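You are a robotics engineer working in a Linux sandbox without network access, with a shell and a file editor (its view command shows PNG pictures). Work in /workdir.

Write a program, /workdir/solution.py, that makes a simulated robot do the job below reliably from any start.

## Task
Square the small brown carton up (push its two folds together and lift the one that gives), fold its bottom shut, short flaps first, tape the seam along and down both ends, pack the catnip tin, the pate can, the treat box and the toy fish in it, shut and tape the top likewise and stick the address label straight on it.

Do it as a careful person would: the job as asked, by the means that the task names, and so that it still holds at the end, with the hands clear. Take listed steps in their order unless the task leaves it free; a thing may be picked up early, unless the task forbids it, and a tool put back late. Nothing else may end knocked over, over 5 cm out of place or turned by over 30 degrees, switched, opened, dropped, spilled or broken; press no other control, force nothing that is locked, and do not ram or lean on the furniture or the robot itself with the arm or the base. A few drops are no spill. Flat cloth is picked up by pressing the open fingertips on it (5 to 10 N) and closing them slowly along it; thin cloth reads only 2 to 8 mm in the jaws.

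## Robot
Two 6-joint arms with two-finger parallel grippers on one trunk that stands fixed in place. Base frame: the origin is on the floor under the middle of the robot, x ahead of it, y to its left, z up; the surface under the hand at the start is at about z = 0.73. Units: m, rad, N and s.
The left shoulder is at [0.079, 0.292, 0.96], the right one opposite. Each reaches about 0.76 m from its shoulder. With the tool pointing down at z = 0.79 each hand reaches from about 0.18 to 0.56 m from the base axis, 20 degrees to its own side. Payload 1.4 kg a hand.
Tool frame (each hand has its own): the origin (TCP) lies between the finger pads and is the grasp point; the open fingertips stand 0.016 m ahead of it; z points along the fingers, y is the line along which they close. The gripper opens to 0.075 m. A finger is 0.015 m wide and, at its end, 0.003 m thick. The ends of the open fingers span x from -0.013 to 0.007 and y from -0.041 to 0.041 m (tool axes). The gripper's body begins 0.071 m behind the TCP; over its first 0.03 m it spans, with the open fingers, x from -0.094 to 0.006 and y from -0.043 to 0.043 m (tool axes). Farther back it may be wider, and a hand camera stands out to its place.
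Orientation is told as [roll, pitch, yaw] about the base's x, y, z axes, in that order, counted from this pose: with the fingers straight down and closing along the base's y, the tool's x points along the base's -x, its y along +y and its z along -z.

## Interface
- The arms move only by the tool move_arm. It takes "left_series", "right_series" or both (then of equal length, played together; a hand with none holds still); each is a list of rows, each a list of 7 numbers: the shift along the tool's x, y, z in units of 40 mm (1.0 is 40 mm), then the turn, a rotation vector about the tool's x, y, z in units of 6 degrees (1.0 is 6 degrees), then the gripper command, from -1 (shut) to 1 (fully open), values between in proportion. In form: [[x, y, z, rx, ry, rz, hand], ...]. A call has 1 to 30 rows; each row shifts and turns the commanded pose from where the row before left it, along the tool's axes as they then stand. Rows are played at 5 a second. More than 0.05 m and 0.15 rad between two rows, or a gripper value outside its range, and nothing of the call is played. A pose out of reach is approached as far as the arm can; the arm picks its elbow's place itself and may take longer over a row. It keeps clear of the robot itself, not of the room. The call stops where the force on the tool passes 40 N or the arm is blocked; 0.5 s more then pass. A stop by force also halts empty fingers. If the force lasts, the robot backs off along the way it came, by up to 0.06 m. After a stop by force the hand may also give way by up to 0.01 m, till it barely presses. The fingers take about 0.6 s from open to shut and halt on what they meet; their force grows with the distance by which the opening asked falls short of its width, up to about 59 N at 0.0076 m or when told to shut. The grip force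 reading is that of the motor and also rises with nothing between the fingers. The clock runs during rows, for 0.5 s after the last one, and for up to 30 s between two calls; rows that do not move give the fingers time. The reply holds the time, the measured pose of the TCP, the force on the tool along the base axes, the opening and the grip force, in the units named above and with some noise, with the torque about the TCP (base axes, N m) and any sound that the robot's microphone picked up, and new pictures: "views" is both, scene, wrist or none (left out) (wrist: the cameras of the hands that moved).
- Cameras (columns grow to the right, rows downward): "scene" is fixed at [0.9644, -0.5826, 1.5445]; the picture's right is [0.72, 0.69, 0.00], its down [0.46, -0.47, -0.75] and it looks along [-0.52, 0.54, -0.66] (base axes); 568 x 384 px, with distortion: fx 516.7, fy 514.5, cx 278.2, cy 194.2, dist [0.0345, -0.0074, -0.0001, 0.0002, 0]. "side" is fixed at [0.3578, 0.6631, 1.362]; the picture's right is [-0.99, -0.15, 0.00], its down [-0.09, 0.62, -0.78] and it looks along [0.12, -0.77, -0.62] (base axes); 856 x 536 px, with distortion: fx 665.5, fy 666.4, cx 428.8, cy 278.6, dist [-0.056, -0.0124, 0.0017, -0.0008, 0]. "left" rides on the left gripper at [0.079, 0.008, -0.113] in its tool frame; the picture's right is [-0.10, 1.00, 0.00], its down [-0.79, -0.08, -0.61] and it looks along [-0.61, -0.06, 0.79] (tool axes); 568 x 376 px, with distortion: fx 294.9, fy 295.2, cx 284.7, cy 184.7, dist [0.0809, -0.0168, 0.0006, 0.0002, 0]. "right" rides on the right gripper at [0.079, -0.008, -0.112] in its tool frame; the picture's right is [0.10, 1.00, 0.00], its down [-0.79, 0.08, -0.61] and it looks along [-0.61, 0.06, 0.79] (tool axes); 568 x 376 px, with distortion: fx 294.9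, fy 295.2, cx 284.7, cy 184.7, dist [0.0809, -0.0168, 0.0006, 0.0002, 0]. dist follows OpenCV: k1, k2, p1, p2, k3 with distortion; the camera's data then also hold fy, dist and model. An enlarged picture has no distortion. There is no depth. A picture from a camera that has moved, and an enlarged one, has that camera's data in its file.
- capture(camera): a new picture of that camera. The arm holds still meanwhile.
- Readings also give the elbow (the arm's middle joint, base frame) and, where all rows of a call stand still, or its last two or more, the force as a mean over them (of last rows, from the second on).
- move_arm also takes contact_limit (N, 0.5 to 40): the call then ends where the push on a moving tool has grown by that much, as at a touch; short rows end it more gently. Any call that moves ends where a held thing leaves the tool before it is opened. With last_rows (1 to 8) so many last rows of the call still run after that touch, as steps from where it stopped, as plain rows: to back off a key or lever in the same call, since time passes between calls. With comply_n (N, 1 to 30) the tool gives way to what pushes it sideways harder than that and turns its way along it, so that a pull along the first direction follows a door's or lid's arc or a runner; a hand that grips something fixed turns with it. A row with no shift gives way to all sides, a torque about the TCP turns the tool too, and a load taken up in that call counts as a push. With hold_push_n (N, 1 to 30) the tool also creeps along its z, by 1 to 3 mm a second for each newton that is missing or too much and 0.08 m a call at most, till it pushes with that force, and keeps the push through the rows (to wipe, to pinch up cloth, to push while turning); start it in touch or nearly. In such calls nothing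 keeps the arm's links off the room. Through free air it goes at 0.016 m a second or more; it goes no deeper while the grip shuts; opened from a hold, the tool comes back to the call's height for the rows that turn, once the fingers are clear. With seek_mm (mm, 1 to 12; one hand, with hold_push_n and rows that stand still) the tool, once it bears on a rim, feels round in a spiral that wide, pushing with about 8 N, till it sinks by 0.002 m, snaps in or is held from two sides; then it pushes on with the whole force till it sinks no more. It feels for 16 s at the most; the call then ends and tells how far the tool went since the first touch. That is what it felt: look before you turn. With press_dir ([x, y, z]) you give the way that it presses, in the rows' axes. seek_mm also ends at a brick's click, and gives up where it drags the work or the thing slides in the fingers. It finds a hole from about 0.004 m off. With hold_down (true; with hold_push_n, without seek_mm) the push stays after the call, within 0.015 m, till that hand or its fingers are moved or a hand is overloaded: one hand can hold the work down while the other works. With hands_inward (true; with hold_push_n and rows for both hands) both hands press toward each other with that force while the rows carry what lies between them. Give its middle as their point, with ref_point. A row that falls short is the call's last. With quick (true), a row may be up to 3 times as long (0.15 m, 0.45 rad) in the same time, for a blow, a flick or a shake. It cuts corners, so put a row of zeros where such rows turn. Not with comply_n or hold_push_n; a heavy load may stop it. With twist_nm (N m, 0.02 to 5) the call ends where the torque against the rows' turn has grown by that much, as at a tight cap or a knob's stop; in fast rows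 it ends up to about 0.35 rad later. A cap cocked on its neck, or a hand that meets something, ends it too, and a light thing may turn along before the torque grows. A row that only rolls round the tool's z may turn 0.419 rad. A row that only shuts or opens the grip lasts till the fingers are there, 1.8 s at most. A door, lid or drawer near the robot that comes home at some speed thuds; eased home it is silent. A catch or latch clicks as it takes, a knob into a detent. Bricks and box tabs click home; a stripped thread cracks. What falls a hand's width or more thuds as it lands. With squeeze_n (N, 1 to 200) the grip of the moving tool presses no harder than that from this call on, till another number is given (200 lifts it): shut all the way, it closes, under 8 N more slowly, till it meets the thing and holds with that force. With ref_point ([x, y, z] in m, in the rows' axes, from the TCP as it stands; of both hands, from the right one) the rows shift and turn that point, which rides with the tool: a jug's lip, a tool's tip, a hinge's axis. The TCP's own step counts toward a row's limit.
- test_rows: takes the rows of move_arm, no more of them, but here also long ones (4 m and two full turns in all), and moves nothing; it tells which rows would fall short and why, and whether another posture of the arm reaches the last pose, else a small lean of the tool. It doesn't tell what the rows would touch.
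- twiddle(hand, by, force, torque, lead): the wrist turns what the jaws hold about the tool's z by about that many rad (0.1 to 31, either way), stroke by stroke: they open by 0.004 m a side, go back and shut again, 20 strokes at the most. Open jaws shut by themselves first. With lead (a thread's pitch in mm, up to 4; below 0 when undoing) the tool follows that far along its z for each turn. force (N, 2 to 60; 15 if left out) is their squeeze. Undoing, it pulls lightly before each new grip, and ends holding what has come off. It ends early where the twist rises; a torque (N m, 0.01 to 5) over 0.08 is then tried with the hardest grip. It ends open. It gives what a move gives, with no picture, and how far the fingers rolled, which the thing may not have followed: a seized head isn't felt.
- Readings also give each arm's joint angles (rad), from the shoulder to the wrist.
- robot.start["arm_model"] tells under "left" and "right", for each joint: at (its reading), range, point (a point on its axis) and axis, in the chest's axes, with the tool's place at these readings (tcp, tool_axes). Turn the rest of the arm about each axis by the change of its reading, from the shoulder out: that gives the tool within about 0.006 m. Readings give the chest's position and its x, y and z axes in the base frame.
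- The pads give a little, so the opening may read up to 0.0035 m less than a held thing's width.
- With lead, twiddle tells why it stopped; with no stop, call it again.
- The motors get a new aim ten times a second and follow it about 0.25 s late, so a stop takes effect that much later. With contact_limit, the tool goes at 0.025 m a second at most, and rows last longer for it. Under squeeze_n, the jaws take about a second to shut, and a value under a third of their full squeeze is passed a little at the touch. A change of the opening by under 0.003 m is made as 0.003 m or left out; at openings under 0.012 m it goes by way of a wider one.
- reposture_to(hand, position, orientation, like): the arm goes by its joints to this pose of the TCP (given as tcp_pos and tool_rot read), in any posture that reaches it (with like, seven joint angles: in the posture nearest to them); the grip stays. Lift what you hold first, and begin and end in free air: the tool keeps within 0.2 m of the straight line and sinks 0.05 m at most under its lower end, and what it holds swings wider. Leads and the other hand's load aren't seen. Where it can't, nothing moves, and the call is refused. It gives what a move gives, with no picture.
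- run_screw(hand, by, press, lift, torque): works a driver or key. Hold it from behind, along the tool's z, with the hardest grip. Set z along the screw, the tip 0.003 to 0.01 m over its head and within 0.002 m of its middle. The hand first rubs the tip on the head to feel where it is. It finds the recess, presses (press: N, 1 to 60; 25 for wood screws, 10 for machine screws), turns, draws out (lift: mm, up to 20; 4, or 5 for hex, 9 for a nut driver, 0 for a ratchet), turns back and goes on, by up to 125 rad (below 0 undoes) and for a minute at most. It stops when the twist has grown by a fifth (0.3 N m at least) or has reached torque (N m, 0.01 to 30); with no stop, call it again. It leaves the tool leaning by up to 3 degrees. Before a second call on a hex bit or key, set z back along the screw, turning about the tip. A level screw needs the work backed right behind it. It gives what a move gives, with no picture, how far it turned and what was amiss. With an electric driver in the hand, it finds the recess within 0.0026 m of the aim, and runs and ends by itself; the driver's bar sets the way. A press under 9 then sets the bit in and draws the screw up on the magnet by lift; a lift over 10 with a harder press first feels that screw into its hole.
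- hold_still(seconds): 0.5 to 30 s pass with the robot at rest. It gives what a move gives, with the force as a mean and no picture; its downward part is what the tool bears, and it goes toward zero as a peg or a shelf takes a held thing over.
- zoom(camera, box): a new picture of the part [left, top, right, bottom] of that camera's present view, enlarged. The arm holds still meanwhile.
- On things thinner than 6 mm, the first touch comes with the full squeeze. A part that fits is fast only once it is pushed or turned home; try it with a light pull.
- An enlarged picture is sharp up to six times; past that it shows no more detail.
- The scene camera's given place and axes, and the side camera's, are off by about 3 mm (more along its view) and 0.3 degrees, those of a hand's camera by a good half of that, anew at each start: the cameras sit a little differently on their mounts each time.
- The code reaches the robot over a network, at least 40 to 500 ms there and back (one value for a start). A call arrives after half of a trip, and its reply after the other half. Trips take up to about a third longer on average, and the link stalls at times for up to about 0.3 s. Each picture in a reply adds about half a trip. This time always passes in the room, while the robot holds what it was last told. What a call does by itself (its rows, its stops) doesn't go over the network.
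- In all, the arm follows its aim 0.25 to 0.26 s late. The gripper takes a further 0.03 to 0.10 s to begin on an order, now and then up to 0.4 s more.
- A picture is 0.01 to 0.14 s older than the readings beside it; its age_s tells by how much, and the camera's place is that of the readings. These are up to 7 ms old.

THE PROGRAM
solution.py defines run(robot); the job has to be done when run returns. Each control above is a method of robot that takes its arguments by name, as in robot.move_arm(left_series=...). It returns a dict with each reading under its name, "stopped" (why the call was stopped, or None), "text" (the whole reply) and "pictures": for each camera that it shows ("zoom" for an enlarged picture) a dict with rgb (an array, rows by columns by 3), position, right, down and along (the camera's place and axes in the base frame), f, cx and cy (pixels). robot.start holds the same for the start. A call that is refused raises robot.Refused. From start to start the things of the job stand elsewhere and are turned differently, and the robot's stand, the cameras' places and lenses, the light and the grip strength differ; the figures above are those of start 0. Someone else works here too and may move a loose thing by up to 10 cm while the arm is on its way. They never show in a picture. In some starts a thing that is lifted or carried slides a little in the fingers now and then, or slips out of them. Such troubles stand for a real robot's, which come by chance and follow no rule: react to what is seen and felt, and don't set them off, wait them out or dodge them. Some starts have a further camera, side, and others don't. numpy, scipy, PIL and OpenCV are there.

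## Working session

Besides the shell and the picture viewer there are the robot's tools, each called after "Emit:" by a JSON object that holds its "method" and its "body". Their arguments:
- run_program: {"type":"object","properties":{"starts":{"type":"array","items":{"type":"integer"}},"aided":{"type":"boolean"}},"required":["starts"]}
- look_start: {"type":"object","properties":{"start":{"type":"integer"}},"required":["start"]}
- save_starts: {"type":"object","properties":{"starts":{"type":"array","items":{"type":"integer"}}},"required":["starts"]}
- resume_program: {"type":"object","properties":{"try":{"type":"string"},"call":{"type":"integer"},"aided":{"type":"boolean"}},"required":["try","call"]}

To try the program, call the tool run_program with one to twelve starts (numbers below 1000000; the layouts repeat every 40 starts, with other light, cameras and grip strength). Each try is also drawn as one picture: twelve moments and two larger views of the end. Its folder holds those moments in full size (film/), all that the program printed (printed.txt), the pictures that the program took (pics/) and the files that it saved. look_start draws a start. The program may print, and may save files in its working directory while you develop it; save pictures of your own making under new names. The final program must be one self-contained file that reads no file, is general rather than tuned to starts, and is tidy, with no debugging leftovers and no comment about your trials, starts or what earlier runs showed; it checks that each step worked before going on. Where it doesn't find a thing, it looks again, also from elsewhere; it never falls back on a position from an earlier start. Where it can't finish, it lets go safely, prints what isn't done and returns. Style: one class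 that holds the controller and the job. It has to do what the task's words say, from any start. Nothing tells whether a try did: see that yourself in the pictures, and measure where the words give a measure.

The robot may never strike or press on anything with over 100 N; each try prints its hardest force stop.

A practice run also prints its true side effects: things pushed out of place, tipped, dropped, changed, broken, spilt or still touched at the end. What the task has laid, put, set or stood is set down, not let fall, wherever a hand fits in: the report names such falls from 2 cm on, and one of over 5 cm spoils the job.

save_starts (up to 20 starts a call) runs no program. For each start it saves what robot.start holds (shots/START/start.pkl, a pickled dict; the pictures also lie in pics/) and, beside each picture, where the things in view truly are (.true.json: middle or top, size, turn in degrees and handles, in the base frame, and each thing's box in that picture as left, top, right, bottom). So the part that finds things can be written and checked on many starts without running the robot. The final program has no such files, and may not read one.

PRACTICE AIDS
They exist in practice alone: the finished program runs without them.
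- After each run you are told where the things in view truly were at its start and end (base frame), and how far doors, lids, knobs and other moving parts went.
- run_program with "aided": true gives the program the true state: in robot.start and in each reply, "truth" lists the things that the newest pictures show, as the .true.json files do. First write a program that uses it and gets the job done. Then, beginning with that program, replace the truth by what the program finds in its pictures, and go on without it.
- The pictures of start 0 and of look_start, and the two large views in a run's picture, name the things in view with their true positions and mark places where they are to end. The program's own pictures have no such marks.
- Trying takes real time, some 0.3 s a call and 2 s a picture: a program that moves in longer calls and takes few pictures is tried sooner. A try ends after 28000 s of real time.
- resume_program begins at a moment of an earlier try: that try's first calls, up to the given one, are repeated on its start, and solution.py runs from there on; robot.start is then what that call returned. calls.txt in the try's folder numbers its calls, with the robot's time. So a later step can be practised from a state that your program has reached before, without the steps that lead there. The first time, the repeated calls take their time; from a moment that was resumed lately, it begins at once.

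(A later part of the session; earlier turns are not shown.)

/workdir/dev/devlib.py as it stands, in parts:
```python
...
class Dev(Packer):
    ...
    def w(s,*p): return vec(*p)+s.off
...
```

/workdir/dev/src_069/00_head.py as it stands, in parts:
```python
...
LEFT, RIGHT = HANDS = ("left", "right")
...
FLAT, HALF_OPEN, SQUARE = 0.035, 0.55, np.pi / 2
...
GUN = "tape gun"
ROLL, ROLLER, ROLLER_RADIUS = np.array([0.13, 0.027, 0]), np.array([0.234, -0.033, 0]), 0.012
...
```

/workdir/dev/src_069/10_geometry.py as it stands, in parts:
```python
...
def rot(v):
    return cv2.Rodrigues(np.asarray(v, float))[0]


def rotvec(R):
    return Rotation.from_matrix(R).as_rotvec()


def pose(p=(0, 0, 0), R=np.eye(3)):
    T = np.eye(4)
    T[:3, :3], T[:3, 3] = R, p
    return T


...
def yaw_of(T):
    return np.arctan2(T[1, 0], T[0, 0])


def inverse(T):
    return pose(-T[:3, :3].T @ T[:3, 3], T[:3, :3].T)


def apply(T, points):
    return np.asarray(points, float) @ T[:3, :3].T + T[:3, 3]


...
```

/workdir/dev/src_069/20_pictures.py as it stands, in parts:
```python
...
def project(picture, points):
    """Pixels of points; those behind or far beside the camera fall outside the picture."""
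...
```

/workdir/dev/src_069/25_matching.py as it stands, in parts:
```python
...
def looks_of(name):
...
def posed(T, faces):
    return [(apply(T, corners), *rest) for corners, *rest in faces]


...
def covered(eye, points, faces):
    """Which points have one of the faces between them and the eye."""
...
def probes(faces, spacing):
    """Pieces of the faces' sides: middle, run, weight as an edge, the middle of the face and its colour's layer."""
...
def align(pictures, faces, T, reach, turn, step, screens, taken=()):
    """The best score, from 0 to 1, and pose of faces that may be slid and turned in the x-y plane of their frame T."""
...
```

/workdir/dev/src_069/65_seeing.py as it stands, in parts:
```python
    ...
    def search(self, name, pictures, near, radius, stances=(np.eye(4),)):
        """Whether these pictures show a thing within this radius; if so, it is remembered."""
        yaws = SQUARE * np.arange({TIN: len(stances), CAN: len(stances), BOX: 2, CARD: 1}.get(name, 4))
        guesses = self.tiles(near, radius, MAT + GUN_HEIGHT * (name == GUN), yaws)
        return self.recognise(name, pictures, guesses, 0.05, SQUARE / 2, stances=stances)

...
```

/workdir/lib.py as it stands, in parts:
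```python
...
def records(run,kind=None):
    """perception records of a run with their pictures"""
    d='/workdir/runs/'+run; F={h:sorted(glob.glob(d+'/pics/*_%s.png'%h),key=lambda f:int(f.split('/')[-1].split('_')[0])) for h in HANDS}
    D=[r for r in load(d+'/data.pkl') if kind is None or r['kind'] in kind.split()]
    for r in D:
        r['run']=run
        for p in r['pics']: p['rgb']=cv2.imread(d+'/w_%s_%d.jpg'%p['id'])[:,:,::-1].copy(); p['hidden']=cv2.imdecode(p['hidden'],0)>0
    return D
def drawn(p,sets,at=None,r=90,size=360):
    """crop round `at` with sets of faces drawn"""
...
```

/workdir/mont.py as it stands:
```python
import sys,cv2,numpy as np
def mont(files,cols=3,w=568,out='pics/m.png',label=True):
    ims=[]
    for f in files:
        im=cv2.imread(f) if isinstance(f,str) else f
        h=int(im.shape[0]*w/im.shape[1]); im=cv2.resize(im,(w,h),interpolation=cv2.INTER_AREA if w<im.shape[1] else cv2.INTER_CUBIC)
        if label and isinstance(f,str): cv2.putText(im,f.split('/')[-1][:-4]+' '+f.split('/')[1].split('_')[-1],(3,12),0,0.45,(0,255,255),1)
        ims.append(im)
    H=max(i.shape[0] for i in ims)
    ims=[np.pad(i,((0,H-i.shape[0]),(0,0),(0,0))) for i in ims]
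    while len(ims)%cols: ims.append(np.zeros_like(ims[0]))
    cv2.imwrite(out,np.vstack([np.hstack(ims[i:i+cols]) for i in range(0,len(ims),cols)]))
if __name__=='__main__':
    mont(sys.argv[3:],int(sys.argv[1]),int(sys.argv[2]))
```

View /workdir/pics/m.png

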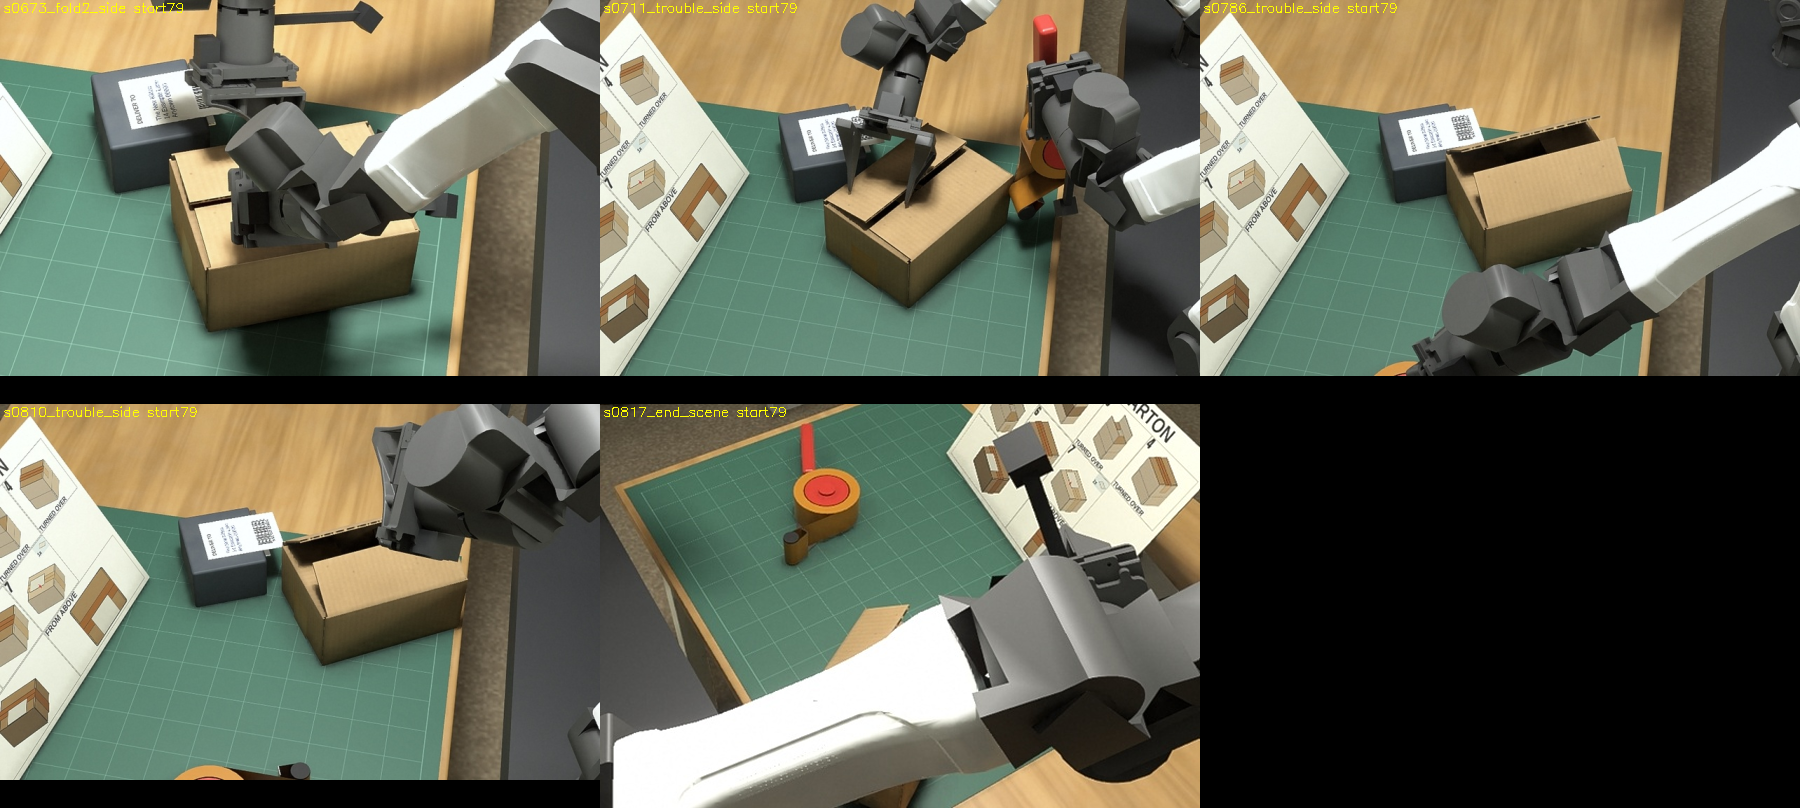

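```bash
cd /workdir && cat > w/p1.py <<'E'
import sys,glob,re
for f in sorted(glob.glob('runs/%s_start*/notes.txt'%sys.argv[1])):
    o=[];last=''
    for l in open(f):
        if 'see carton' in l:
            m=re.search(r'\[\s*(\S+)\s+(\S+)\s+(\S+)\s*\] yaw (\S+).*shear (\d+) \[(.*)\]',l); last='(%.0f %.0f y%s f%s)'%(float(m[1])*1e3,float(m[2])*1e3,m[4],'/'.join(x.rstrip('.') for x in m[6].split()[::2]))
            if o: print(f.split('start')[1][:-10],' '.join(o),'->',last); o=[]
        if 'pick tape' in l: o=[l.split()[0][1:],last,l.split('pick tape')[1].split('] [')[0].replace(' ','')]
        if 'pick right' in l and len(o)==3: o.append('ast'+l.split(',')[2])
        if ' shut right' in l:
            m=re.search(r'err mm \[(.*?)\] deg \[(.*?)\]',l); e=[round(float(x)) for x in m[1].split()]; o.append('%d,%d,%d/%.0f'%(*e,float(m[2].split()[2])))
        if 'TROUBLE' in l and o: o.append('TROUBLE')
E
python3 w/p1.py 069
```

```text
24 306 (405 48 y24 f54/50) 0.83[0.06,0,1.1,0.95 ast 0.3 -3,-2,-4/0 -2,-1,-4/0 -2,-4,-8/-1 -2,-1,-2/1 -3,4,5/1 -> (404 50 y24 f90/90)
24 644 (408 47 y26 f54/54) 0.83[0.06,0,1.1,0.95 ast 0.3 -4,-1,-2/0 -3,-1,-4/-0 0,-5,-7/-1 -2,-2,-2/0 -1,3,6/1 -> (408 47 y25 f90/90)
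28 283 (392 39 y24 f54/48) 0.83[0.06,0,1.1,0.95 ast 0.3 -1,-1,-1/-0 -1,-4,-4/-0 5,-6,-6/-2 2,-4,-3/-0 1,-1,4/0 TROUBLE TROUBLE -> (393 22 y21 f57/55)
28 354 (392 22 y22 f55/55) 0.83[0.06,0,1.1,0.95 ast 0.3 -3,-4,-4/-0 -3,-5,-6/-0 2,-5,-9/-2 1,-2,-3/-0 -1,4,4/1 -> (384 32 y26 f90/90)
28 692 (393 45 y24 f52/53) 0.83[0.06,0,1.1,0.95 ast 0.3 -1,-5,-3/-0 -1,-5,-4/-0 12,-12,-7/-4 13,-7,-2/-2 13,-2,6/-0 -5,-5,-5/-0 -1,-7,-4/-1 14,-15,-11/-4 14,-14,-2/-3 15,-14,5/-3 -13,-17,-26/-0 -25,-28,-45/-0 -25,-32,-47/-4 -23,-31,-39/-3 -23,-30,-32/-3 TROUBLE -> (332 -17 y-7 f99/99)
28 751 (378 61 y30 f44/55) 0.55[0.06,0,1.1,0.95 ast 0.3 -1,-2,-4/0 -1,-4,-4/-0 13,-10,-6/-4 12,-9,3/-3 12,-9,8/-2 -5,-6,-7/0 -2,-10,-6/-1 -8,-28,-40/-4 -10,-27,-30/-3 -10,-26,-23/-3 -8,-12,-24/0 -13,-15,-24/-0 -1,-22,-25/-4 -1,-22,-16/-4 0,-21,-9/-4 TROUBLE -> (372 40 y-0 f102/103)
28 820 (380 58 y34 f46/54) 1[0.06,0,1.22,0.95 ast 0.3 -2,-2,-3/0 -2,-2,-4/-0 16,-9,-7/-3 12,-7,-2/-1 3,-3,4/0 TROUBLE -> (400 43 y57 f54/54)
30 299 (405 40 y24 f53/49) 0.83[0.06,0,1.1,0.95 ast 0.3 -1,0,-2/0 -2,-2,-5/-0 0,-4,-8/-1 -1,0,-3/0 -2,4,4/1 -> (402 44 y26 f90/90)
30 657 (405 49 y25 f48/54) 0.83[0.06,0,1.1,0.95 ast 0.3 -1,-2,-2/-0 -2,-2,-5/-0 -4,-5,-8/-1 -4,-2,-3/0 -4,2,4/1 -> (408 51 y25 f90/90)
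32 321 (410 36 y24 f54/48) 0.83[0.06,0,1.1,0.95 ast 0.3 2,-8,-3/-1 2,-10,-4/-1 11,-7,-5/-3 4,-2,-2/-0 1,2,6/0 TROUBLE -> (419 47 y28 f90/90)
32 389 (418 46 y27 f68/63) 0.82[0.06,0,1.1,0.95 ast 0.3 -10,-9,-24/0 -5,-4,-12/-0 3,-6,-12/-1 2,-1,-3/1 1,2,5/1 -> (406 54 y35 f90/90)
32 755 (405 48 y25 f52/52) 0.83[0.06,0,1.1,0.95 ast 0.3 -2,-3,-1/-0 -2,-4,-3/-0 1,-5,-7/-1 -3,-2,-2/0 -3,0,5/1 -> (405 49 y24 f90/90)
34 274 (404 38 y25 f54/49) 0.83[0.06,0,1.1,0.95 ast 0.3 -1,0,-2/0 -2,-2,-5/-0 -1,-4,-8/-1 -4,-2,-4/0 -4,1,4/1 -> (394 44 y29 f90/90)
34 628 (404 45 y26 f53/53) 0.83[0.06,0,1.1,0.95 ast 0.3 -2,-4,-3/-0 -2,-5,-5/-1 2,-8,-7/-2 -1,-6,-4/-0 -2,-2,4/1 -> (405 47 y26 f90/90)
36 302 (402 41 y23 f54/53) 0.83[0.06,0,1.1,0.95 ast 0.3 0,-3,-4/-0 1,-5,-5/-0 3,-5,-8/-2 0,-2,-3/0 0,2,5/1 -> (400 44 y25 f90/90)
36 644 (403 50 y25 f52/52) 0.83[0.06,0,1.1,0.95 ast 0.3 0,-3,-3/-0 1,-4,-3/-1 4,-3,-7/-2 -1,-1,-2/0 -1,4,5/1 -> (405 51 y26 f90/90)
37 300 (400 41 y24 f53/49) 0.83[0.06,0,1.1,0.95 ast 0.3 -2,-1,-2/0 -1,-2,-4/-0 7,-6,-6/-2 3,-4,-3/-0 2,0,5/0 -> (391 48 y28 f90/90)
37 659 (405 51 y26 f50/50) 0.83[0.06,0,1.1,0.95 ast 0.3 -1,-2,-1/-0 -1,-4,-2/-0 9,-6,-6/-3 5,-5,-2/-1 3,-1,5/-0 TROUBLE -> (414 42 y25 f54/53)
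37 701 (414 42 y25 f54/53) 0.83[0.06,0,1.1,0.95 ast 0.3 -3,-4,-4/-0 -2,-5,-5/-0 7,-6,-7/-2 2,-3,-2/-0 2,0,5/-0 -> (411 41 y25 f90/90)
38 296 (401 40 y23 f53/48) 0.83[0.06,0,1.1,0.95 ast 0.3 -2,0,-1/0 -1,-1,-3/-0 3,-4,-6/-2 1,-2,-2/0 1,3,6/1 -> (396 44 y26 f90/90)
38 652 (399 48 y32 f50/52) 1[0.06,0,1.22,0.95 ast 0.3 0,-2,-2/-0 -1,-2,-3/-0 7,-2,-7/-2 0,-2,-2/0 -1,1,6/1 -> (399 49 y32 f90/90)
60 295 (401 41 y24 f54/48) 0.83[0.06,0,1.1,0.95 ast 0.3 0,0,-2/-0 0,-2,-3/-0 9,-4,-6/-2 5,-2,-2/-1 4,2,5/0 TROUBLE -> (401 26 y24 f55/55)
60 335 (401 26 y24 f55/55) 0.83[0.06,0,1.1,0.95 ast 0.3 -2,-4,-4/-0 -1,-4,-5/-0 5,-4,-7/-2 1,0,-3/0 2,4,5/0 -> (394 33 y29 f90/90)
60 739 (402 48 y25 f52/53) 0.83[0.06,0,1.1,0.95 ast 0.3 1,-2,-1/-0 0,-3,-4/-0 7,-5,-6/-2 3,-2,-2/-0 3,3,5/0 -> (404 49 y25 f90/90)
61 327 (405 42 y22 f53/49) 0.83[0.06,0,1.1,0.95 ast 0.3 -2,-1,-1/-0 -1,0,-3/-0 0,-4,-7/-1 0,-1,-2/0 0,3,6/1 -> (395 48 y27 f90/90)
63 308 (410 40 y24 f55/47) 0.83[0.06,0,1.1,0.95 ast 0.3 -2,-1,0/0 -2,-2,-3/-0 6,-6,-6/-2 3,-4,-2/-1 2,1,6/0 -> (401 47 y28 f90/90)
63 646 (411 48 y25 f50/50) 0.83[0.06,0,1.1,0.95 ast 0.3 1,-2,-1/-0 -1,-2,-3/-0 8,-5,-6/-2 3,-3,-2/-0 3,0,5/0 -> (410 49 y25 f90/90)
79 320 (407 40 y24 f53/49) 0.83[0.06,0,1.1,0.95 ast 0.3 -2,-2,-1/-0 -3,-3,-4/-0 1,-6,-7/-2 -2,-2,-3/0 -2,1,5/1 -> (406 46 y25 f90/90)
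79 693 (405 45 y24 f49/53) 0.83[0.06,0,1.1,0.95 ast 0.3 -1,-2,-3/-0 -2,-4,-4/-0 9,-11,-5/-4 8,-9,4/-2 8,-9,10/-2 TROUBLE -> (418 23 y58 f48/54)
```

```bash
cd /workdir && cat w/g7.py; cat w/show.py; sed -n 1,60p lib.py | cut -c1-200; ls runs/069_start28/*trouble* runs/069_start37/*trouble* runs/069_start60/*trouble*
```

```text
from w.pd import *
ims=[]
for run in runs(*__import__('sys').argv[1:]):
  for r in records(run,'grip'):
    G=r['state']['carried'][LEFT][1]; pads=pose(G[:3,3],rot(SQUARE*X)); f=posed(inverse(pads),looks_of(GUN))
    sc,T=locate(r['pics'],f,[r['arg']],.006,.3); P=G@inverse(pads@inverse(T)@r['here'][LEFT]); M=r.get('truth',P)
    print(run,r['n'],round(sc,2),'seen',np.degrees(rotvec(P[:3,:3])).round(1),(apply(P,ROLLER)*1000).round(),'true',np.degrees(rotvec(M[:3,:3])).round(1),(apply(M,ROLLER)*1000).round())
    ims.append(drawn(r['pics'][0],[posed(T,f)],at=r['here'][LEFT][:3,3],r=200,size=400))
cv2.imwrite('pics/m.png',np.hstack(ims[:4]))
"""show.py RUN start@call ...: pictures of a record with truth (green) and prior (magenta)"""
from w.pd import *
import sys
ims=[]
for a in sys.argv[2:]:
    st,n=a.split('@'); r=[r for r in records('%s_start%s'%(sys.argv[1],st)) if r['n']==int(n)][0]; s=packer(r); name=r['arg'] if isinstance(r['arg'],str) else CARTON
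    T=r.get('truth',{}).get(name) if r['kind']!='grip' else None
    f=[] if T is None else carton_looks(*T) if name==CARTON else posed(T,looks_of(name))
    for p in r['pics'][-2 if name==CARTON else -1:]:
        im=np.uint8(np.clip(p['rgb']*p['tint'],0,255))[:,:,::-1].copy()
        if f:
            P=probes(f,.008)[0]
            for uv in project(p,P[~covered(p['pose'][:3,3],P,f)]): cv2.circle(im,tuple(np.clip(uv,-9,999).round().astype(int)),0,(255,0,255),-1)
        cv2.putText(im,a,(5,20),0,.7,(255,255,0),2); ims.append(cv2.resize(im,(454,300),interpolation=cv2.INTER_AREA))
C=4 if len(ims)>6 or len(ims)==4 else min(3,len(ims)); ims+=[0*ims[0]]*(-len(ims)%C)
cv2.imwrite('pics/m.png',np.vstack([np.hstack(ims[i:i+C]) for i in range(0,len(ims),C)]))
import glob,pickle,os,sys
exec(''.join(open(f).read() for f in sorted(glob.glob('/workdir/src/*.py'))))
from mont import mont
np.set_printoptions(precision=3,suppress=True,linewidth=220)
Trouble=RuntimeError
def load(f): return pickle.load(open(f,'rb'))
def plane_view(p,origin,u,v,size,res,tick=0.01):
    """picture of the plane origin+a*u+b*v (a right, b up), with tick marks"""
    a=np.arange(size[0],size[1],res); b=np.arange(size[3],size[2],-res)
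    P=vec(*origin)+a[None,:,None]*vec(*u)+b[:,None,None]*vec(*v); uv=project(p,P).astype(np.float32)
    im=cv2.remap(p['rgb'][:,:,::-1].copy(),uv[...,0],uv[...,1],cv2.INTER_CUBIC)
    if tick:
        for i in np.arange(np.ceil(size[0]/tick),size[1]/tick):
            for j in np.arange(np.ceil(size[2]/tick),size[3]/tick):
                c=(int(round((i*tick-size[0])/res)),int(round((size[3]-j*tick)/res))); cv2.circle(im,c,1 if (i%5 or j%5) else 3,(255,0,0),-1)
                if i%5==0 and j%5==0: cv2.putText(im,'%d,%d'%(round(i*tick*1000),round(j*tick*1000)),(c[0]+3,c[1]-3),0,.4,(255,255,255),1)
    return im
def loadpng(f):
    import json
    p=json.load(open(f[:-4]+'.json')); p['rgb']=cv2.imread(f)[:,:,::-1].copy(); p['pose']=stated_pose(p); return p
def records(run,kind=None):
    """perception records of a run with their pictures"""
    d='/workdir/runs/'+run; F={h:sorted(glob.glob(d+'/pics/*_%s.png'%h),key=lambda f:int(f.split('/')[-1].split('_')[0])) for h in HANDS}
    D=[r for r in load(d+'/data.pkl') if kind is None or r['kind'] in kind.split()]
    for r in D:
        r['run']=run
        for p in r['pics']: p['rgb']=cv2.imread(d+'/w_%s_%d.jpg'%p['id'])[:,:,::-1].copy(); p['hidden']=cv2.imdecode(p['hidden'],0)>0
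    return D
def drawn(p,sets,at=None,r=90,size=360):
    """crop round `at` with sets of faces drawn"""
    c=project(p,np.vstack([f[0] for f in sets[0]]).mean(0) if at is None else at); k=size/(2*r); M=np.array([[k,0,size/2-k*c[0]],[0,k,size/2-k*c[1]]])
    im=p['rgb'][:,:,::-1].copy(); im[p['hidden']]//=2; im=cv2.warpAffine(im,M,(size,size),flags=cv2.INTER_CUBIC)
    for faces,col in zip(sets,((255,0,255),(0,255,0),(255,255,0))):
        if not faces: continue
        P=probes(faces,.006)[0]
        for uv in project(p,P[~covered(p['pose'][:3,3],P,faces)]): cv2.circle(im,tuple(np.clip(M@np.r_[uv,1],-9,999).round().astype(int)),0,col,-1)
    return im
runs/069_start28/s0204_trouble_side.jpg
runs/069_start28/s0301_trouble_side.jpg
runs/069_start28/s0307_trouble_side.jpg
runs/069_start28/s0331_trouble_side.jpg
runs/069_start28/s0714_trouble_side.jpg
runs/069_start28/s0782_trouble_side.jpg
runs/069_start28/s0838_trouble_side.jpg
runs/069_start28/s0930_trouble_side.jpg
runs/069_start37/s0490_trouble_side.jpg
runs/069_start37/s0677_trouble_side.jpg
runs/069_start60/s0312_trouble_side.jpg
runs/069_start60/s0476_trouble_side.jpg
runs/069_start60/s0510_trouble_side.jpg
runs/069_start60/s0807_trouble_side.jpg
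runs/069_start60/s0880_trouble_side.jpg
```

```bash
cd /workdir && cat > w/p2.py <<'E'
from w.pd import *
import sys
ims=[]
for a in sys.argv[2:]:
    st,k=a.split('@'); r=records('%s_start%s'%(sys.argv[1],st),'grip')[int(k)]
    G=r['state']['carried'][LEFT][1]; pads=pose(G[:3,3],rot(SQUARE*X)); f=posed(inverse(pads),looks_of(GUN)); guess=r['arg']
    fits=[align(r['pics'],f,guess@pose(sl*X),0,.25,.001,()) for sl in np.linspace(-.004,.004,9)]
    sc,T=max(fits,key=lambda f:f[0]); P=G@inverse(pads@inverse(T)@r['here'][LEFT])
    print(a,r['n'],round(sc,2),np.degrees(rotvec(P[:3,:3])).round(1),(apply(P,ROLLER)*1000).round(),[(round(s,2),round(np.degrees(yaw_of(inverse(guess)@T)),1)) for s,T in fits])
    ims.append(drawn(r['pics'][0],[posed(T,f),posed(guess,f)],at=r['here'][LEFT][:3,3],r=200,size=450))
cv2.imwrite('pics/m.png',np.hstack(ims))
E
./r w/p2.py 069 28@0 37@1 60@0 79@0 | sed 's/np.float[0-9]*//g'; cp pics/m.png pics/m1.png; python3 mont.py 3 600 runs/069_start28/s0301_trouble_side.jpg runs/069_start37/s0677_trouble_side.jpg runs/069_start60/s0312_trouble_side.jpg runs/069_start28/s0307_trouble_side.jpg runs/069_start28/s0331_trouble_side.jpg runs/069_start60/s0807_trouble_side.jpg
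```

```text
28@0 282 0.37 [ 0.   8.1 -0. ] [232. -33. -26.] [((0.36), (-13.1)), ((0.36), (-11.8)), ((0.37), (-9.3)), ((0.37), (-8.1)), ((0.37), (-7.5)), ((0.37), (-5.6)), ((0.36), (-4.4)), ((0.35), (-3.1)), ((0.35), (-1.9))]
37@1 658 0.53 [-0.   7.5 -0. ] [233. -33. -24.] [((0.48), (-11.2)), ((0.5), (-10.0)), ((0.52), (-8.7)), ((0.53), (-7.5)), ((0.52), (-6.2)), ((0.5), (-5.0)), ((0.47), (-4.4)), ((0.47), (-2.5)), ((0.46), (-3.1))]
60@0 294 0.37 [-0.  12.5 -0. ] [231. -33. -40.] [((0.34), (-12.5)), ((0.33), (-13.1)), ((0.36), (-12.5)), ((0.37), (-12.5)), ((0.35), (-11.2)), ((0.32), (-11.8)), ((0.33), (-11.8)), ((0.31), (-10.6)), ((0.29), (-10.6))]
79@0 319 0.45 [ 0.   5.6 -0. ] [233. -33. -18.] [((0.42), (-8.7)), ((0.42), (-8.1)), ((0.43), (-6.9)), ((0.45), (-5.6)), ((0.45), (-5.0)), ((0.44), (-3.7)), ((0.42), (-3.1)), ((0.43), (-1.9)), ((0.39), (-1.2))]
```

View /workdir/pics/m1.png

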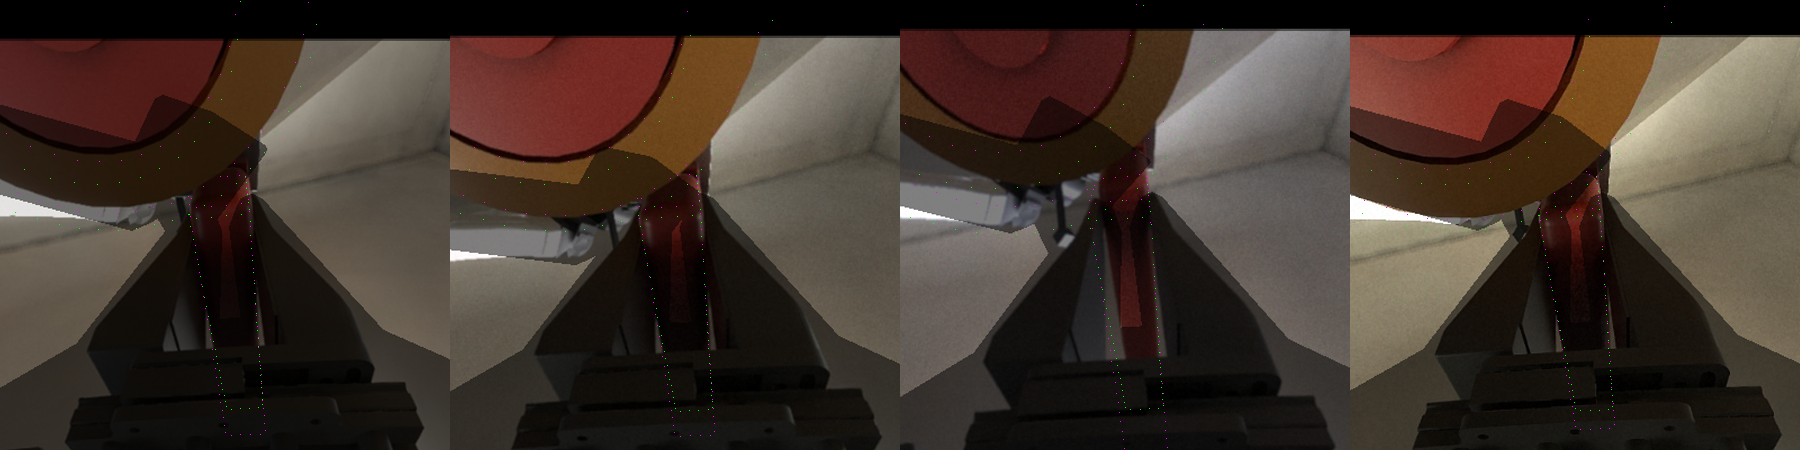

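View /workdir/pics/m.png

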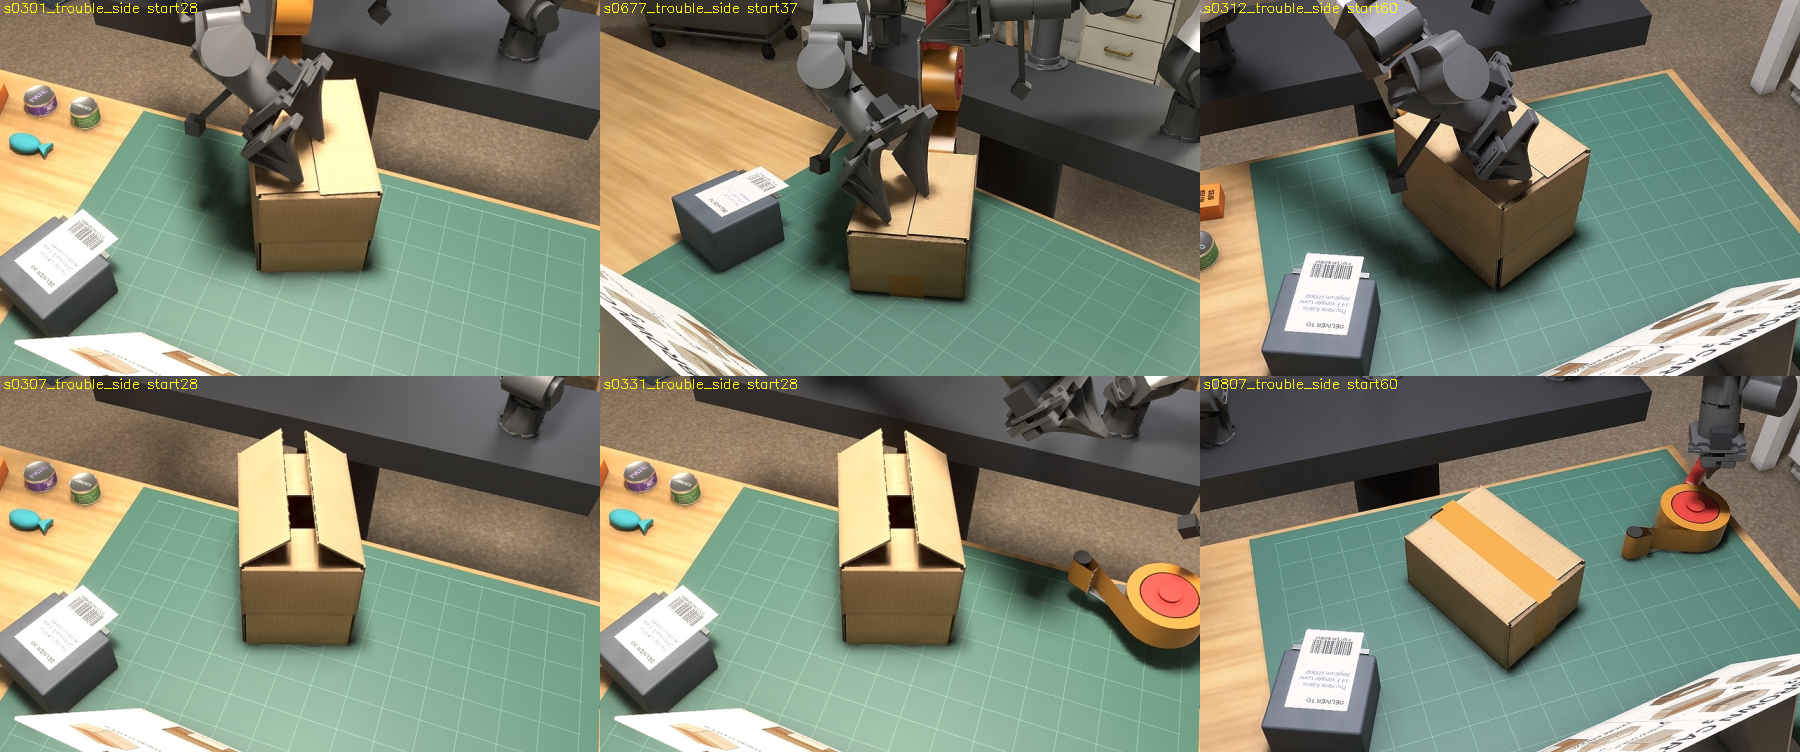

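```bash
cd /workdir && cat > w/p3.py <<'E'
from w.pd import *
import sys
ims=[]
for a in sys.argv[2:]:
    st,k=a.split('@'); R=records('%s_start%s'%(sys.argv[1],st),'grip carton'); i=[i for i,r in enumerate(R) if r['kind']=='grip'][int(k)]; r,c=R[i],R[i+1]
    G=r['state']['carried'][LEFT][1]; pads=pose(G[:3,3],rot(SQUARE*X)); f=posed(inverse(pads),looks_of(GUN)); guess=r['arg']
    p=c['pics'][0]; im=p['rgb'][:,:,::-1].copy(); im[p['hidden']]//=2; F=posed(guess,f); P=probes(F,.006)[0]
    for uv in project(p,P[~covered(p['pose'][:3,3],P,F)]): cv2.circle(im,tuple(np.clip(uv,-9,999).round().astype(int)),0,(0,255,0),-1)
    ims.append(im); print(p['pose'][:3,3],p['pose'][:3,2],apply(guess@inverse(pads),ROLLER))
cv2.imwrite('pics/m.png',np.vstack([np.hstack(ims[:3]),np.hstack(ims[3:])]))
E
./r w/p3.py 069 28@0 37@1 60@0 79@0 24@0 24@1; cat src/25_matching.py
```

```text
[ 0.276 -0.254  1.39 ] [ 0.549  0.044 -0.835] [0.218 0.061 0.992]
[ 0.26  -0.249  1.386] [ 0.597  0.029 -0.802] [0.234 0.065 0.919]
[ 0.25  -0.249  1.388] [ 0.648  0.018 -0.762] [0.224 0.062 0.986]
[ 0.278 -0.263  1.387] [ 0.548  0.092 -0.832] [0.229 0.064 0.988]
[ 0.266 -0.252  1.382] [ 0.591  0.066 -0.804] [0.23  0.068 0.99 ]
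[ 0.264 -0.25   1.384] [ 0.592  0.064 -0.803] [0.236 0.063 0.916]


# ---------------------------------------------------------------- finding things in pictures
# A thing's looks are flat convex faces: corners, colour, and how much each side counts as an edge.

def oval(x, y, z, half_length, half_width, count=12):
    return np.array([vec(x, y, z) + (half_length, half_width, 0) * heading(a) for a in np.arange(count) * 2 * np.pi / count])


def oblong(x, y, z, half_length, half_width):
    return vec(x, y, z) + np.array([(1, 1, 0), (-1, 1, 0), (-1, -1, 0), (1, -1, 0)]) * (half_length, half_width, 0)


def prism(top, height, colour, top_colour):
    foot = top - height * Z
    sides = [(np.array([top[i], foot[i], foot[i - 1], top[i - 1]]), colour, (0.5 * (len(top) == 4), 0.7, 0, 0))
             for i in range(len(top))]
    return [(top, top_colour, 1)] + sides


def looks_of(name):
    if name == FISH:
        tail = np.array([(-0.016, 0, 0.014), (-0.036, 0.014, 0.014), (-0.036, -0.014, 0.014)])
        return [(oval(0.0095, 0, 0.011, 0.028, 0.018), "cyan", 1), (tail, "cyan", 1)]
    if name in SIZE:
        length, width, height = SIZE[name]
        top = (oblong if name == BOX else oval)(0, 0, height, length / 2, width / 2)
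        side, end = {TIN: ("green", "steel"), CAN: ("purple", "steel"), BOX: ("orange", "orange")}[name]
        return [*prism(top, height, side, end), (top - height * Z, end, 0)]
    if name == GUN:
        return [*prism(oblong(0.007, 0, 0.015, 0.063, 0.01), 0.03, "red", "red"),
                *prism(oval(0.128, 0.027, 0.025, 0.054, 0.054, 20), 0.046, "tape", "tape"),
                (oval(0.128, 0.027, 0.0265, 0.038, 0.038, 20), "red", 1)]
    if name == LABEL:
        return [(oblong(0, 0, 0, 0.057, 0.038), "white", 1)]
    if name == FEEDER:
        return prism(oblong(0, 0, 0.073, 0.057, 0.059), 0.073, "slate", "slate") + posed(ON_FEEDER, looks_of(LABEL))
    return [(np.array([(0, 0.21, 0), (0, -0.21, 0), (0.135, -0.21, 0.27), (0.135, 0.21, 0.27)]), "white", (1, 0.5, 0, 0.5))]


def carton_looks(K, shear, flaps):
    faces = []
    for (T, half), angle in zip(carton_panels(K, shear, flaps), [None] * 4 + list(flaps.flat)):
        corners = apply(T, oblong(0, 0, 0, half[0] + 0.001, half[2])[:, (0, 2, 1)])
        corners = np.roll(corners, 2 * (len(faces) >= 8), axis=0)
        weights = (0, 0.5, 0, 0.5) if angle is None else (angle != SQUARE, 0.6, min(abs(angle), 1), 0.6)
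        faces.append((corners, "board", weights))
    return faces


def posed(T, faces):
    return [(apply(T, corners), *rest) for corners, *rest in faces]


def radius_of(faces):
    corners = np.vstack([face[0] for face in faces])
    return np.sqrt(2 * np.mean(corners[:, :2] ** 2))


def in_view(picture, points):
    height, width = picture["hidden"].shape
    u, v = project(picture, points).astype(int).T
    return ~picture["hidden"][np.clip(v, 0, height - 1), np.clip(u, 0, width - 1)]


def hidden_by(picture, bodies):
    """Mask of the picture's rim and of the pixels behind these convex groups of balls."""
    mask, camera = np.ones(picture["rgb"].shape[:2], np.uint8), picture["pose"]
    mask[2:-2, 2:-2] = 0
    ring = oval(0, 0, 0, 1, 1, 8) @ camera[:3, :3].T
    for balls in bodies:
        points = (balls[:, None, :3] + (balls[:, None, 3:] + 0.003) * ring).reshape(-1, 3)
        points = points[(points - camera[:3, 3]) @ camera[:3, 2] > 0.01]
        if len(points):
            cv2.fillConvexPoly(mask, cv2.convexHull(project(picture, points).astype(np.int32)), 1)
    return mask > 0


def edge_distances(rgb):
    """For each direction, the distance from every pixel to the nearest edge that runs that way."""
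    tone = cv2.GaussianBlur(np.log(rgb.astype(np.float32) + 25), (0, 0), 1.0)
    gx, gy = (cv2.Sobel(tone, cv2.CV_32F, *order) * 125 for order in ((1, 0), (0, 1)))
    edges = cv2.Canny(gx.astype(np.int16), gy.astype(np.int16), 22, 40, L2gradient=True) > 0
    sine, cosine = (cv2.GaussianBlur(term.sum(2), (0, 0), 1.0) for term in (2 * gx * gy, gx * gx - gy * gy))
    runs = np.arctan2(sine, cosine) / 2 + SQUARE
    return [cv2.distanceTransform(np.uint8(~edges | (abs(wrap(runs - way, np.pi)) > 0.25)), cv2.DIST_L2, 3)
            for way in np.arange(DIRECTIONS) * np.pi / DIRECTIONS]


def evidence(picture):
    """Layers of a picture: edge distances in quarter pixels, then how well each colour fits. Unseen pixels hold 255."""
    if "layers" not in picture:
        hue, sat, val = cv2.split(cv2.cvtColor(cv2.GaussianBlur(picture["rgb"] * picture["tint"], (0, 0), 0.8), cv2.COLOR_RGB2HSV))
        colours = [(abs(wrap(hue - sum(hues) / 2, 360)) <= np.ptp(hues) / 2) & (sats[0] <= sat) & (sat <= sats[1]) & (val >= least)
                   for hues, sats, least in COLOURS.values()]
        glare = picture["rgb"].max(2) > 248
        layers = np.uint8([np.minimum(4 * d, 250) for d in edge_distances(picture["rgb"])]
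                          + [cv2.GaussianBlur(np.float32(np.maximum(250 * c, 110 * glare)), (0, 0), 1) for c in colours])
        layers[:, picture["hidden"]] = 255
        picture["layers"] = layers
    return picture["layers"]


def brownness(picture, points):
    """How much less blue than red the picture is at these points; not a number where they are not seen."""
    pixels = np.float32(project(picture, points))[None]
    red, _, blue = cv2.remap(cv2.blur(picture["rgb"], (3, 3)), pixels, None, cv2.INTER_LINEAR)[0].T + 5.0
    return np.where(in_view(picture, points), np.log(red / blue), np.nan)


def covered(eye, points, faces):
    """Which points have one of the faces between them and the eye."""
    hidden, sights = np.zeros(len(points), bool), points - eye
    for corners, *_ in faces:
        sides = np.cross(corners - eye, np.roll(corners, -1, 0) - eye)
        normal = unit(sides.sum(0))
        depth = normal @ (corners[0] - eye)
        hidden |= (sights @ sides.T * depth > 0).all(1) & (sights @ normal * np.sign(depth) > abs(depth) + 0.001)
    return hidden


def probes(faces, spacing):
    """Pieces of the faces' sides: middle, run, weight as an edge, the middle of the face and its colour's layer."""
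    sides = np.array([np.r_[a, b - a, weight, corners.mean(0), DIRECTIONS + list(COLOURS).index(colour)]
                      for corners, colour, weights in faces
                      for a, b, weight in zip(corners, np.roll(corners, -1, 0), np.resize(weights, len(corners)))])
    counts = np.ceil(np.linalg.norm(sides[:, 3:6], axis=1) / spacing).astype(int)
    sides[:, 3:6] /= counts[:, None]
    pieces = np.repeat(sides, counts, axis=0)
    steps = np.concatenate([np.arange(count) + 0.5 for count in counts])
    return pieces[:, :3] + steps[:, None] * pieces[:, 3:6], pieces[:, 3:6], pieces[:, 6], pieces[:, 7:10], pieces[:, 10].astype(int)


def tally(pictures, faces, motions, blur, screens=()):
    """For each motion of the faces: the length of their edges that the pictures bear out, and that is in view;
    then likewise the area that has the right colour. Edges may be off by about `blur`.

    A small part always counts as seen and wrong, so that a mere glimpse is not trusted.
    """
    points, runs, weights, middles, colours = probes(faces, max(0.008, 4 * blur))
    inner = middles + (points - middles) * np.resize((0.85, 0.4, 0.68), len(points))[:, None]
    doubt = 0, weights @ np.linalg.norm(runs, axis=1), 0, np.linalg.norm(np.cross(points - middles, runs), axis=1).sum() / 3
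    counts, each = np.outer(doubt, [0.06] * len(motions)), motions[:, :3].transpose(0, 2, 1)

    def read(picture, layer, pixels):
        layers = evidence(picture)
        u, v = (np.clip(pixels[..., i] + 0.5, 0, layers.shape[2 - i] - 1).astype(int) for i in (0, 1))
        return layers[layer, v, u]

    def pixels_of(picture, points):
        return project(picture, points @ each[:, :3] + each[:, 3:])

    for picture in pictures:
        eye = picture["pose"][:3, 3]
        on_edge, on_face = ~covered(eye, np.vstack([points, inner]), [*faces, *screens]).reshape(2, -1)
        on_edge &= weights > 0
        sights = (points - eye) / np.linalg.norm(points - eye, axis=1)[:, None]
        lengths = (weights * np.linalg.norm(np.cross(sights, runs), axis=1))[on_edge]
        areas = abs(np.cross(points - middles, runs) * sights).sum(1)[on_face] / 2
        pixels = pixels_of(picture, points[on_edge])
        ways = pixels_of(picture, (points + runs / 10)[on_edge]) - pixels
        gaps = read(picture, np.round(np.arctan2(ways[..., 1], ways[..., 0]) * DIRECTIONS / np.pi).astype(int) % DIRECTIONS, pixels)
        fits = read(picture, colours[on_face], pixels_of(picture, inner[on_face]))
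        slack = 4 * np.hypot(1.2, blur * picture["f"] / np.linalg.norm(points.mean(0) - eye))
        counts += [(gaps < 255) / (1 + (gaps / slack) ** 2) @ lengths, (gaps < 255) @ lengths,
                   (fits < 255) * fits / 250 @ areas, (fits < 255) @ areas]
    return counts


def align(pictures, faces, T, reach, turn, step, screens, taken=()):
    """The best score, from 0 to 1, and pose of faces that may be slid and turned in the x-y plane of their frame T."""
    radius = radius_of(faces)
    shifts, turns = (np.linspace(-span, span, 1 + 2 * int(np.ceil(span / size))) for span, size in ((reach, step), (turn, step / radius)))
    offsets = np.array(list(itertools.product(shifts, shifts, turns)))
    poses = np.tile(np.eye(4), (len(offsets), 1, 1))
    poses[:, :2, 3], poses[:, :3, :3] = offsets[:, :2], Rotation.from_rotvec(offsets[:, 2:] * Z).as_matrix()
    found, length, fitting, area = tally(pictures, posed(T, faces), T @ poses @ inverse(T), 0.6 * step + 0.0003, screens)
    scores = (found / length) ** 0.6 * (fitting / area) ** 0.4
    for spot in taken:
        scores *= np.linalg.norm(apply(T, poses[:, :3, 3]) - spot, axis=1) > 0.03
    return scores.max(), T @ poses[np.argmax(scores)]


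def best_views(pictures, faces, count):
    """The pictures that show most of the faces, from nearest by."""
    points = probes(faces, 0.05)[0]

    def worth(picture):
        sight = points.mean(0) - picture["pose"][:3, 3]
        return in_view(picture, points).mean() ** 3 * (0.3 - unit(sight)[2]) / (0.3 + np.linalg.norm(sight))

    return sorted(pictures, key=worth)[-count:] if len(pictures) > count else pictures


def locate(pictures, faces, guesses, reach, turn, screens=(), taken=()):
    """The best score and pose of a thing within this reach and turn of one of the guesses, off the spots that are taken."""
    fits, radius = [(0, T) for T in guesses], radius_of(faces)
    for step, kept in zip(np.geomspace(min(reach / 3, max(0.01, radius / 6)), 0.0006, 4), (len(fits), 8, 3, 1)):
        fits = [align(best_views(pictures, posed(T, faces), 4), faces, T, reach, turn, step, screens, taken)
                for _, T in sorted(fits, key=lambda fit: -fit[0])[:kept]]
        reach, turn = step, min(turn, step / radius)
    return fits[0]


def stance_pose(stance, shear, flaps):
    """The carton's pose over a point of the mat as it rests on either end, on a long wall or on a short one."""
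    R = (np.eye(3), rot(np.pi * X), rot(SQUARE * X), rot(SQUARE * X) @ rot(-shear * Z))[stance]
    return pose(-box_corners(carton_panels(pose(R=R), shear, flaps))[..., 2].min() * Z, R)


def fit_carton(pictures, guesses, reach, turn, stance, shear, expected, screens):
    """The score, pose, shear and flap angles of the carton, which should have about this shear and these angles."""
    def looks(shear, flaps):
        return carton_looks(stance_pose(stance, shear, expected), shear, flaps)

    def merit(index, angle):
        faces = looks(shear, np.where(np.arange(8).reshape(2, 4) == index, angle, flaps))
        found, length, fitting, area = tally(pictures, posed(T, faces), np.eye(4)[None], 0.002, screens)[:, 0]
        return found - 0.45 * length + 15 * (fitting - area) - 0.15 * min(abs(angle - expected[0, index]), 0.4)

    flaps = expected.copy()
    _, T = locate(pictures, looks(shear, flaps), guesses, reach, turn, screens)
    pictures = best_views(pictures, posed(T, looks(shear, flaps)), 4)
    for step in (0.15, 0.05, 0.02):
        shears = shear + step * np.arange(-2, 3) if shear > 0.2 and expected.max() < 1.5 else [shear]
        _, T, shear = max(((*align(pictures, looks(angle, flaps), T, 0.16 * step, step / 2, 0.04 * step, screens), angle)
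                           for angle in np.maximum(shears, FLAT)), key=lambda fit: fit[0])
        for index in (3, 1, 2, 0) if stance == UPRIGHT and expected[0].min() < 1.5 else ():
            angles = np.arange(-0.8, 1.9, 0.06) if step > 0.02 else flaps[0, index] + step * np.arange(-5, 6)
            flaps[0, index] = max(angles, key=lambda angle: merit(index, angle))
    score, T = align(pictures, looks(shear, flaps), T, 0.002, 0.01, 0.0006, screens)
    return score, T @ stance_pose(stance, shear, expected), shear, flaps
```

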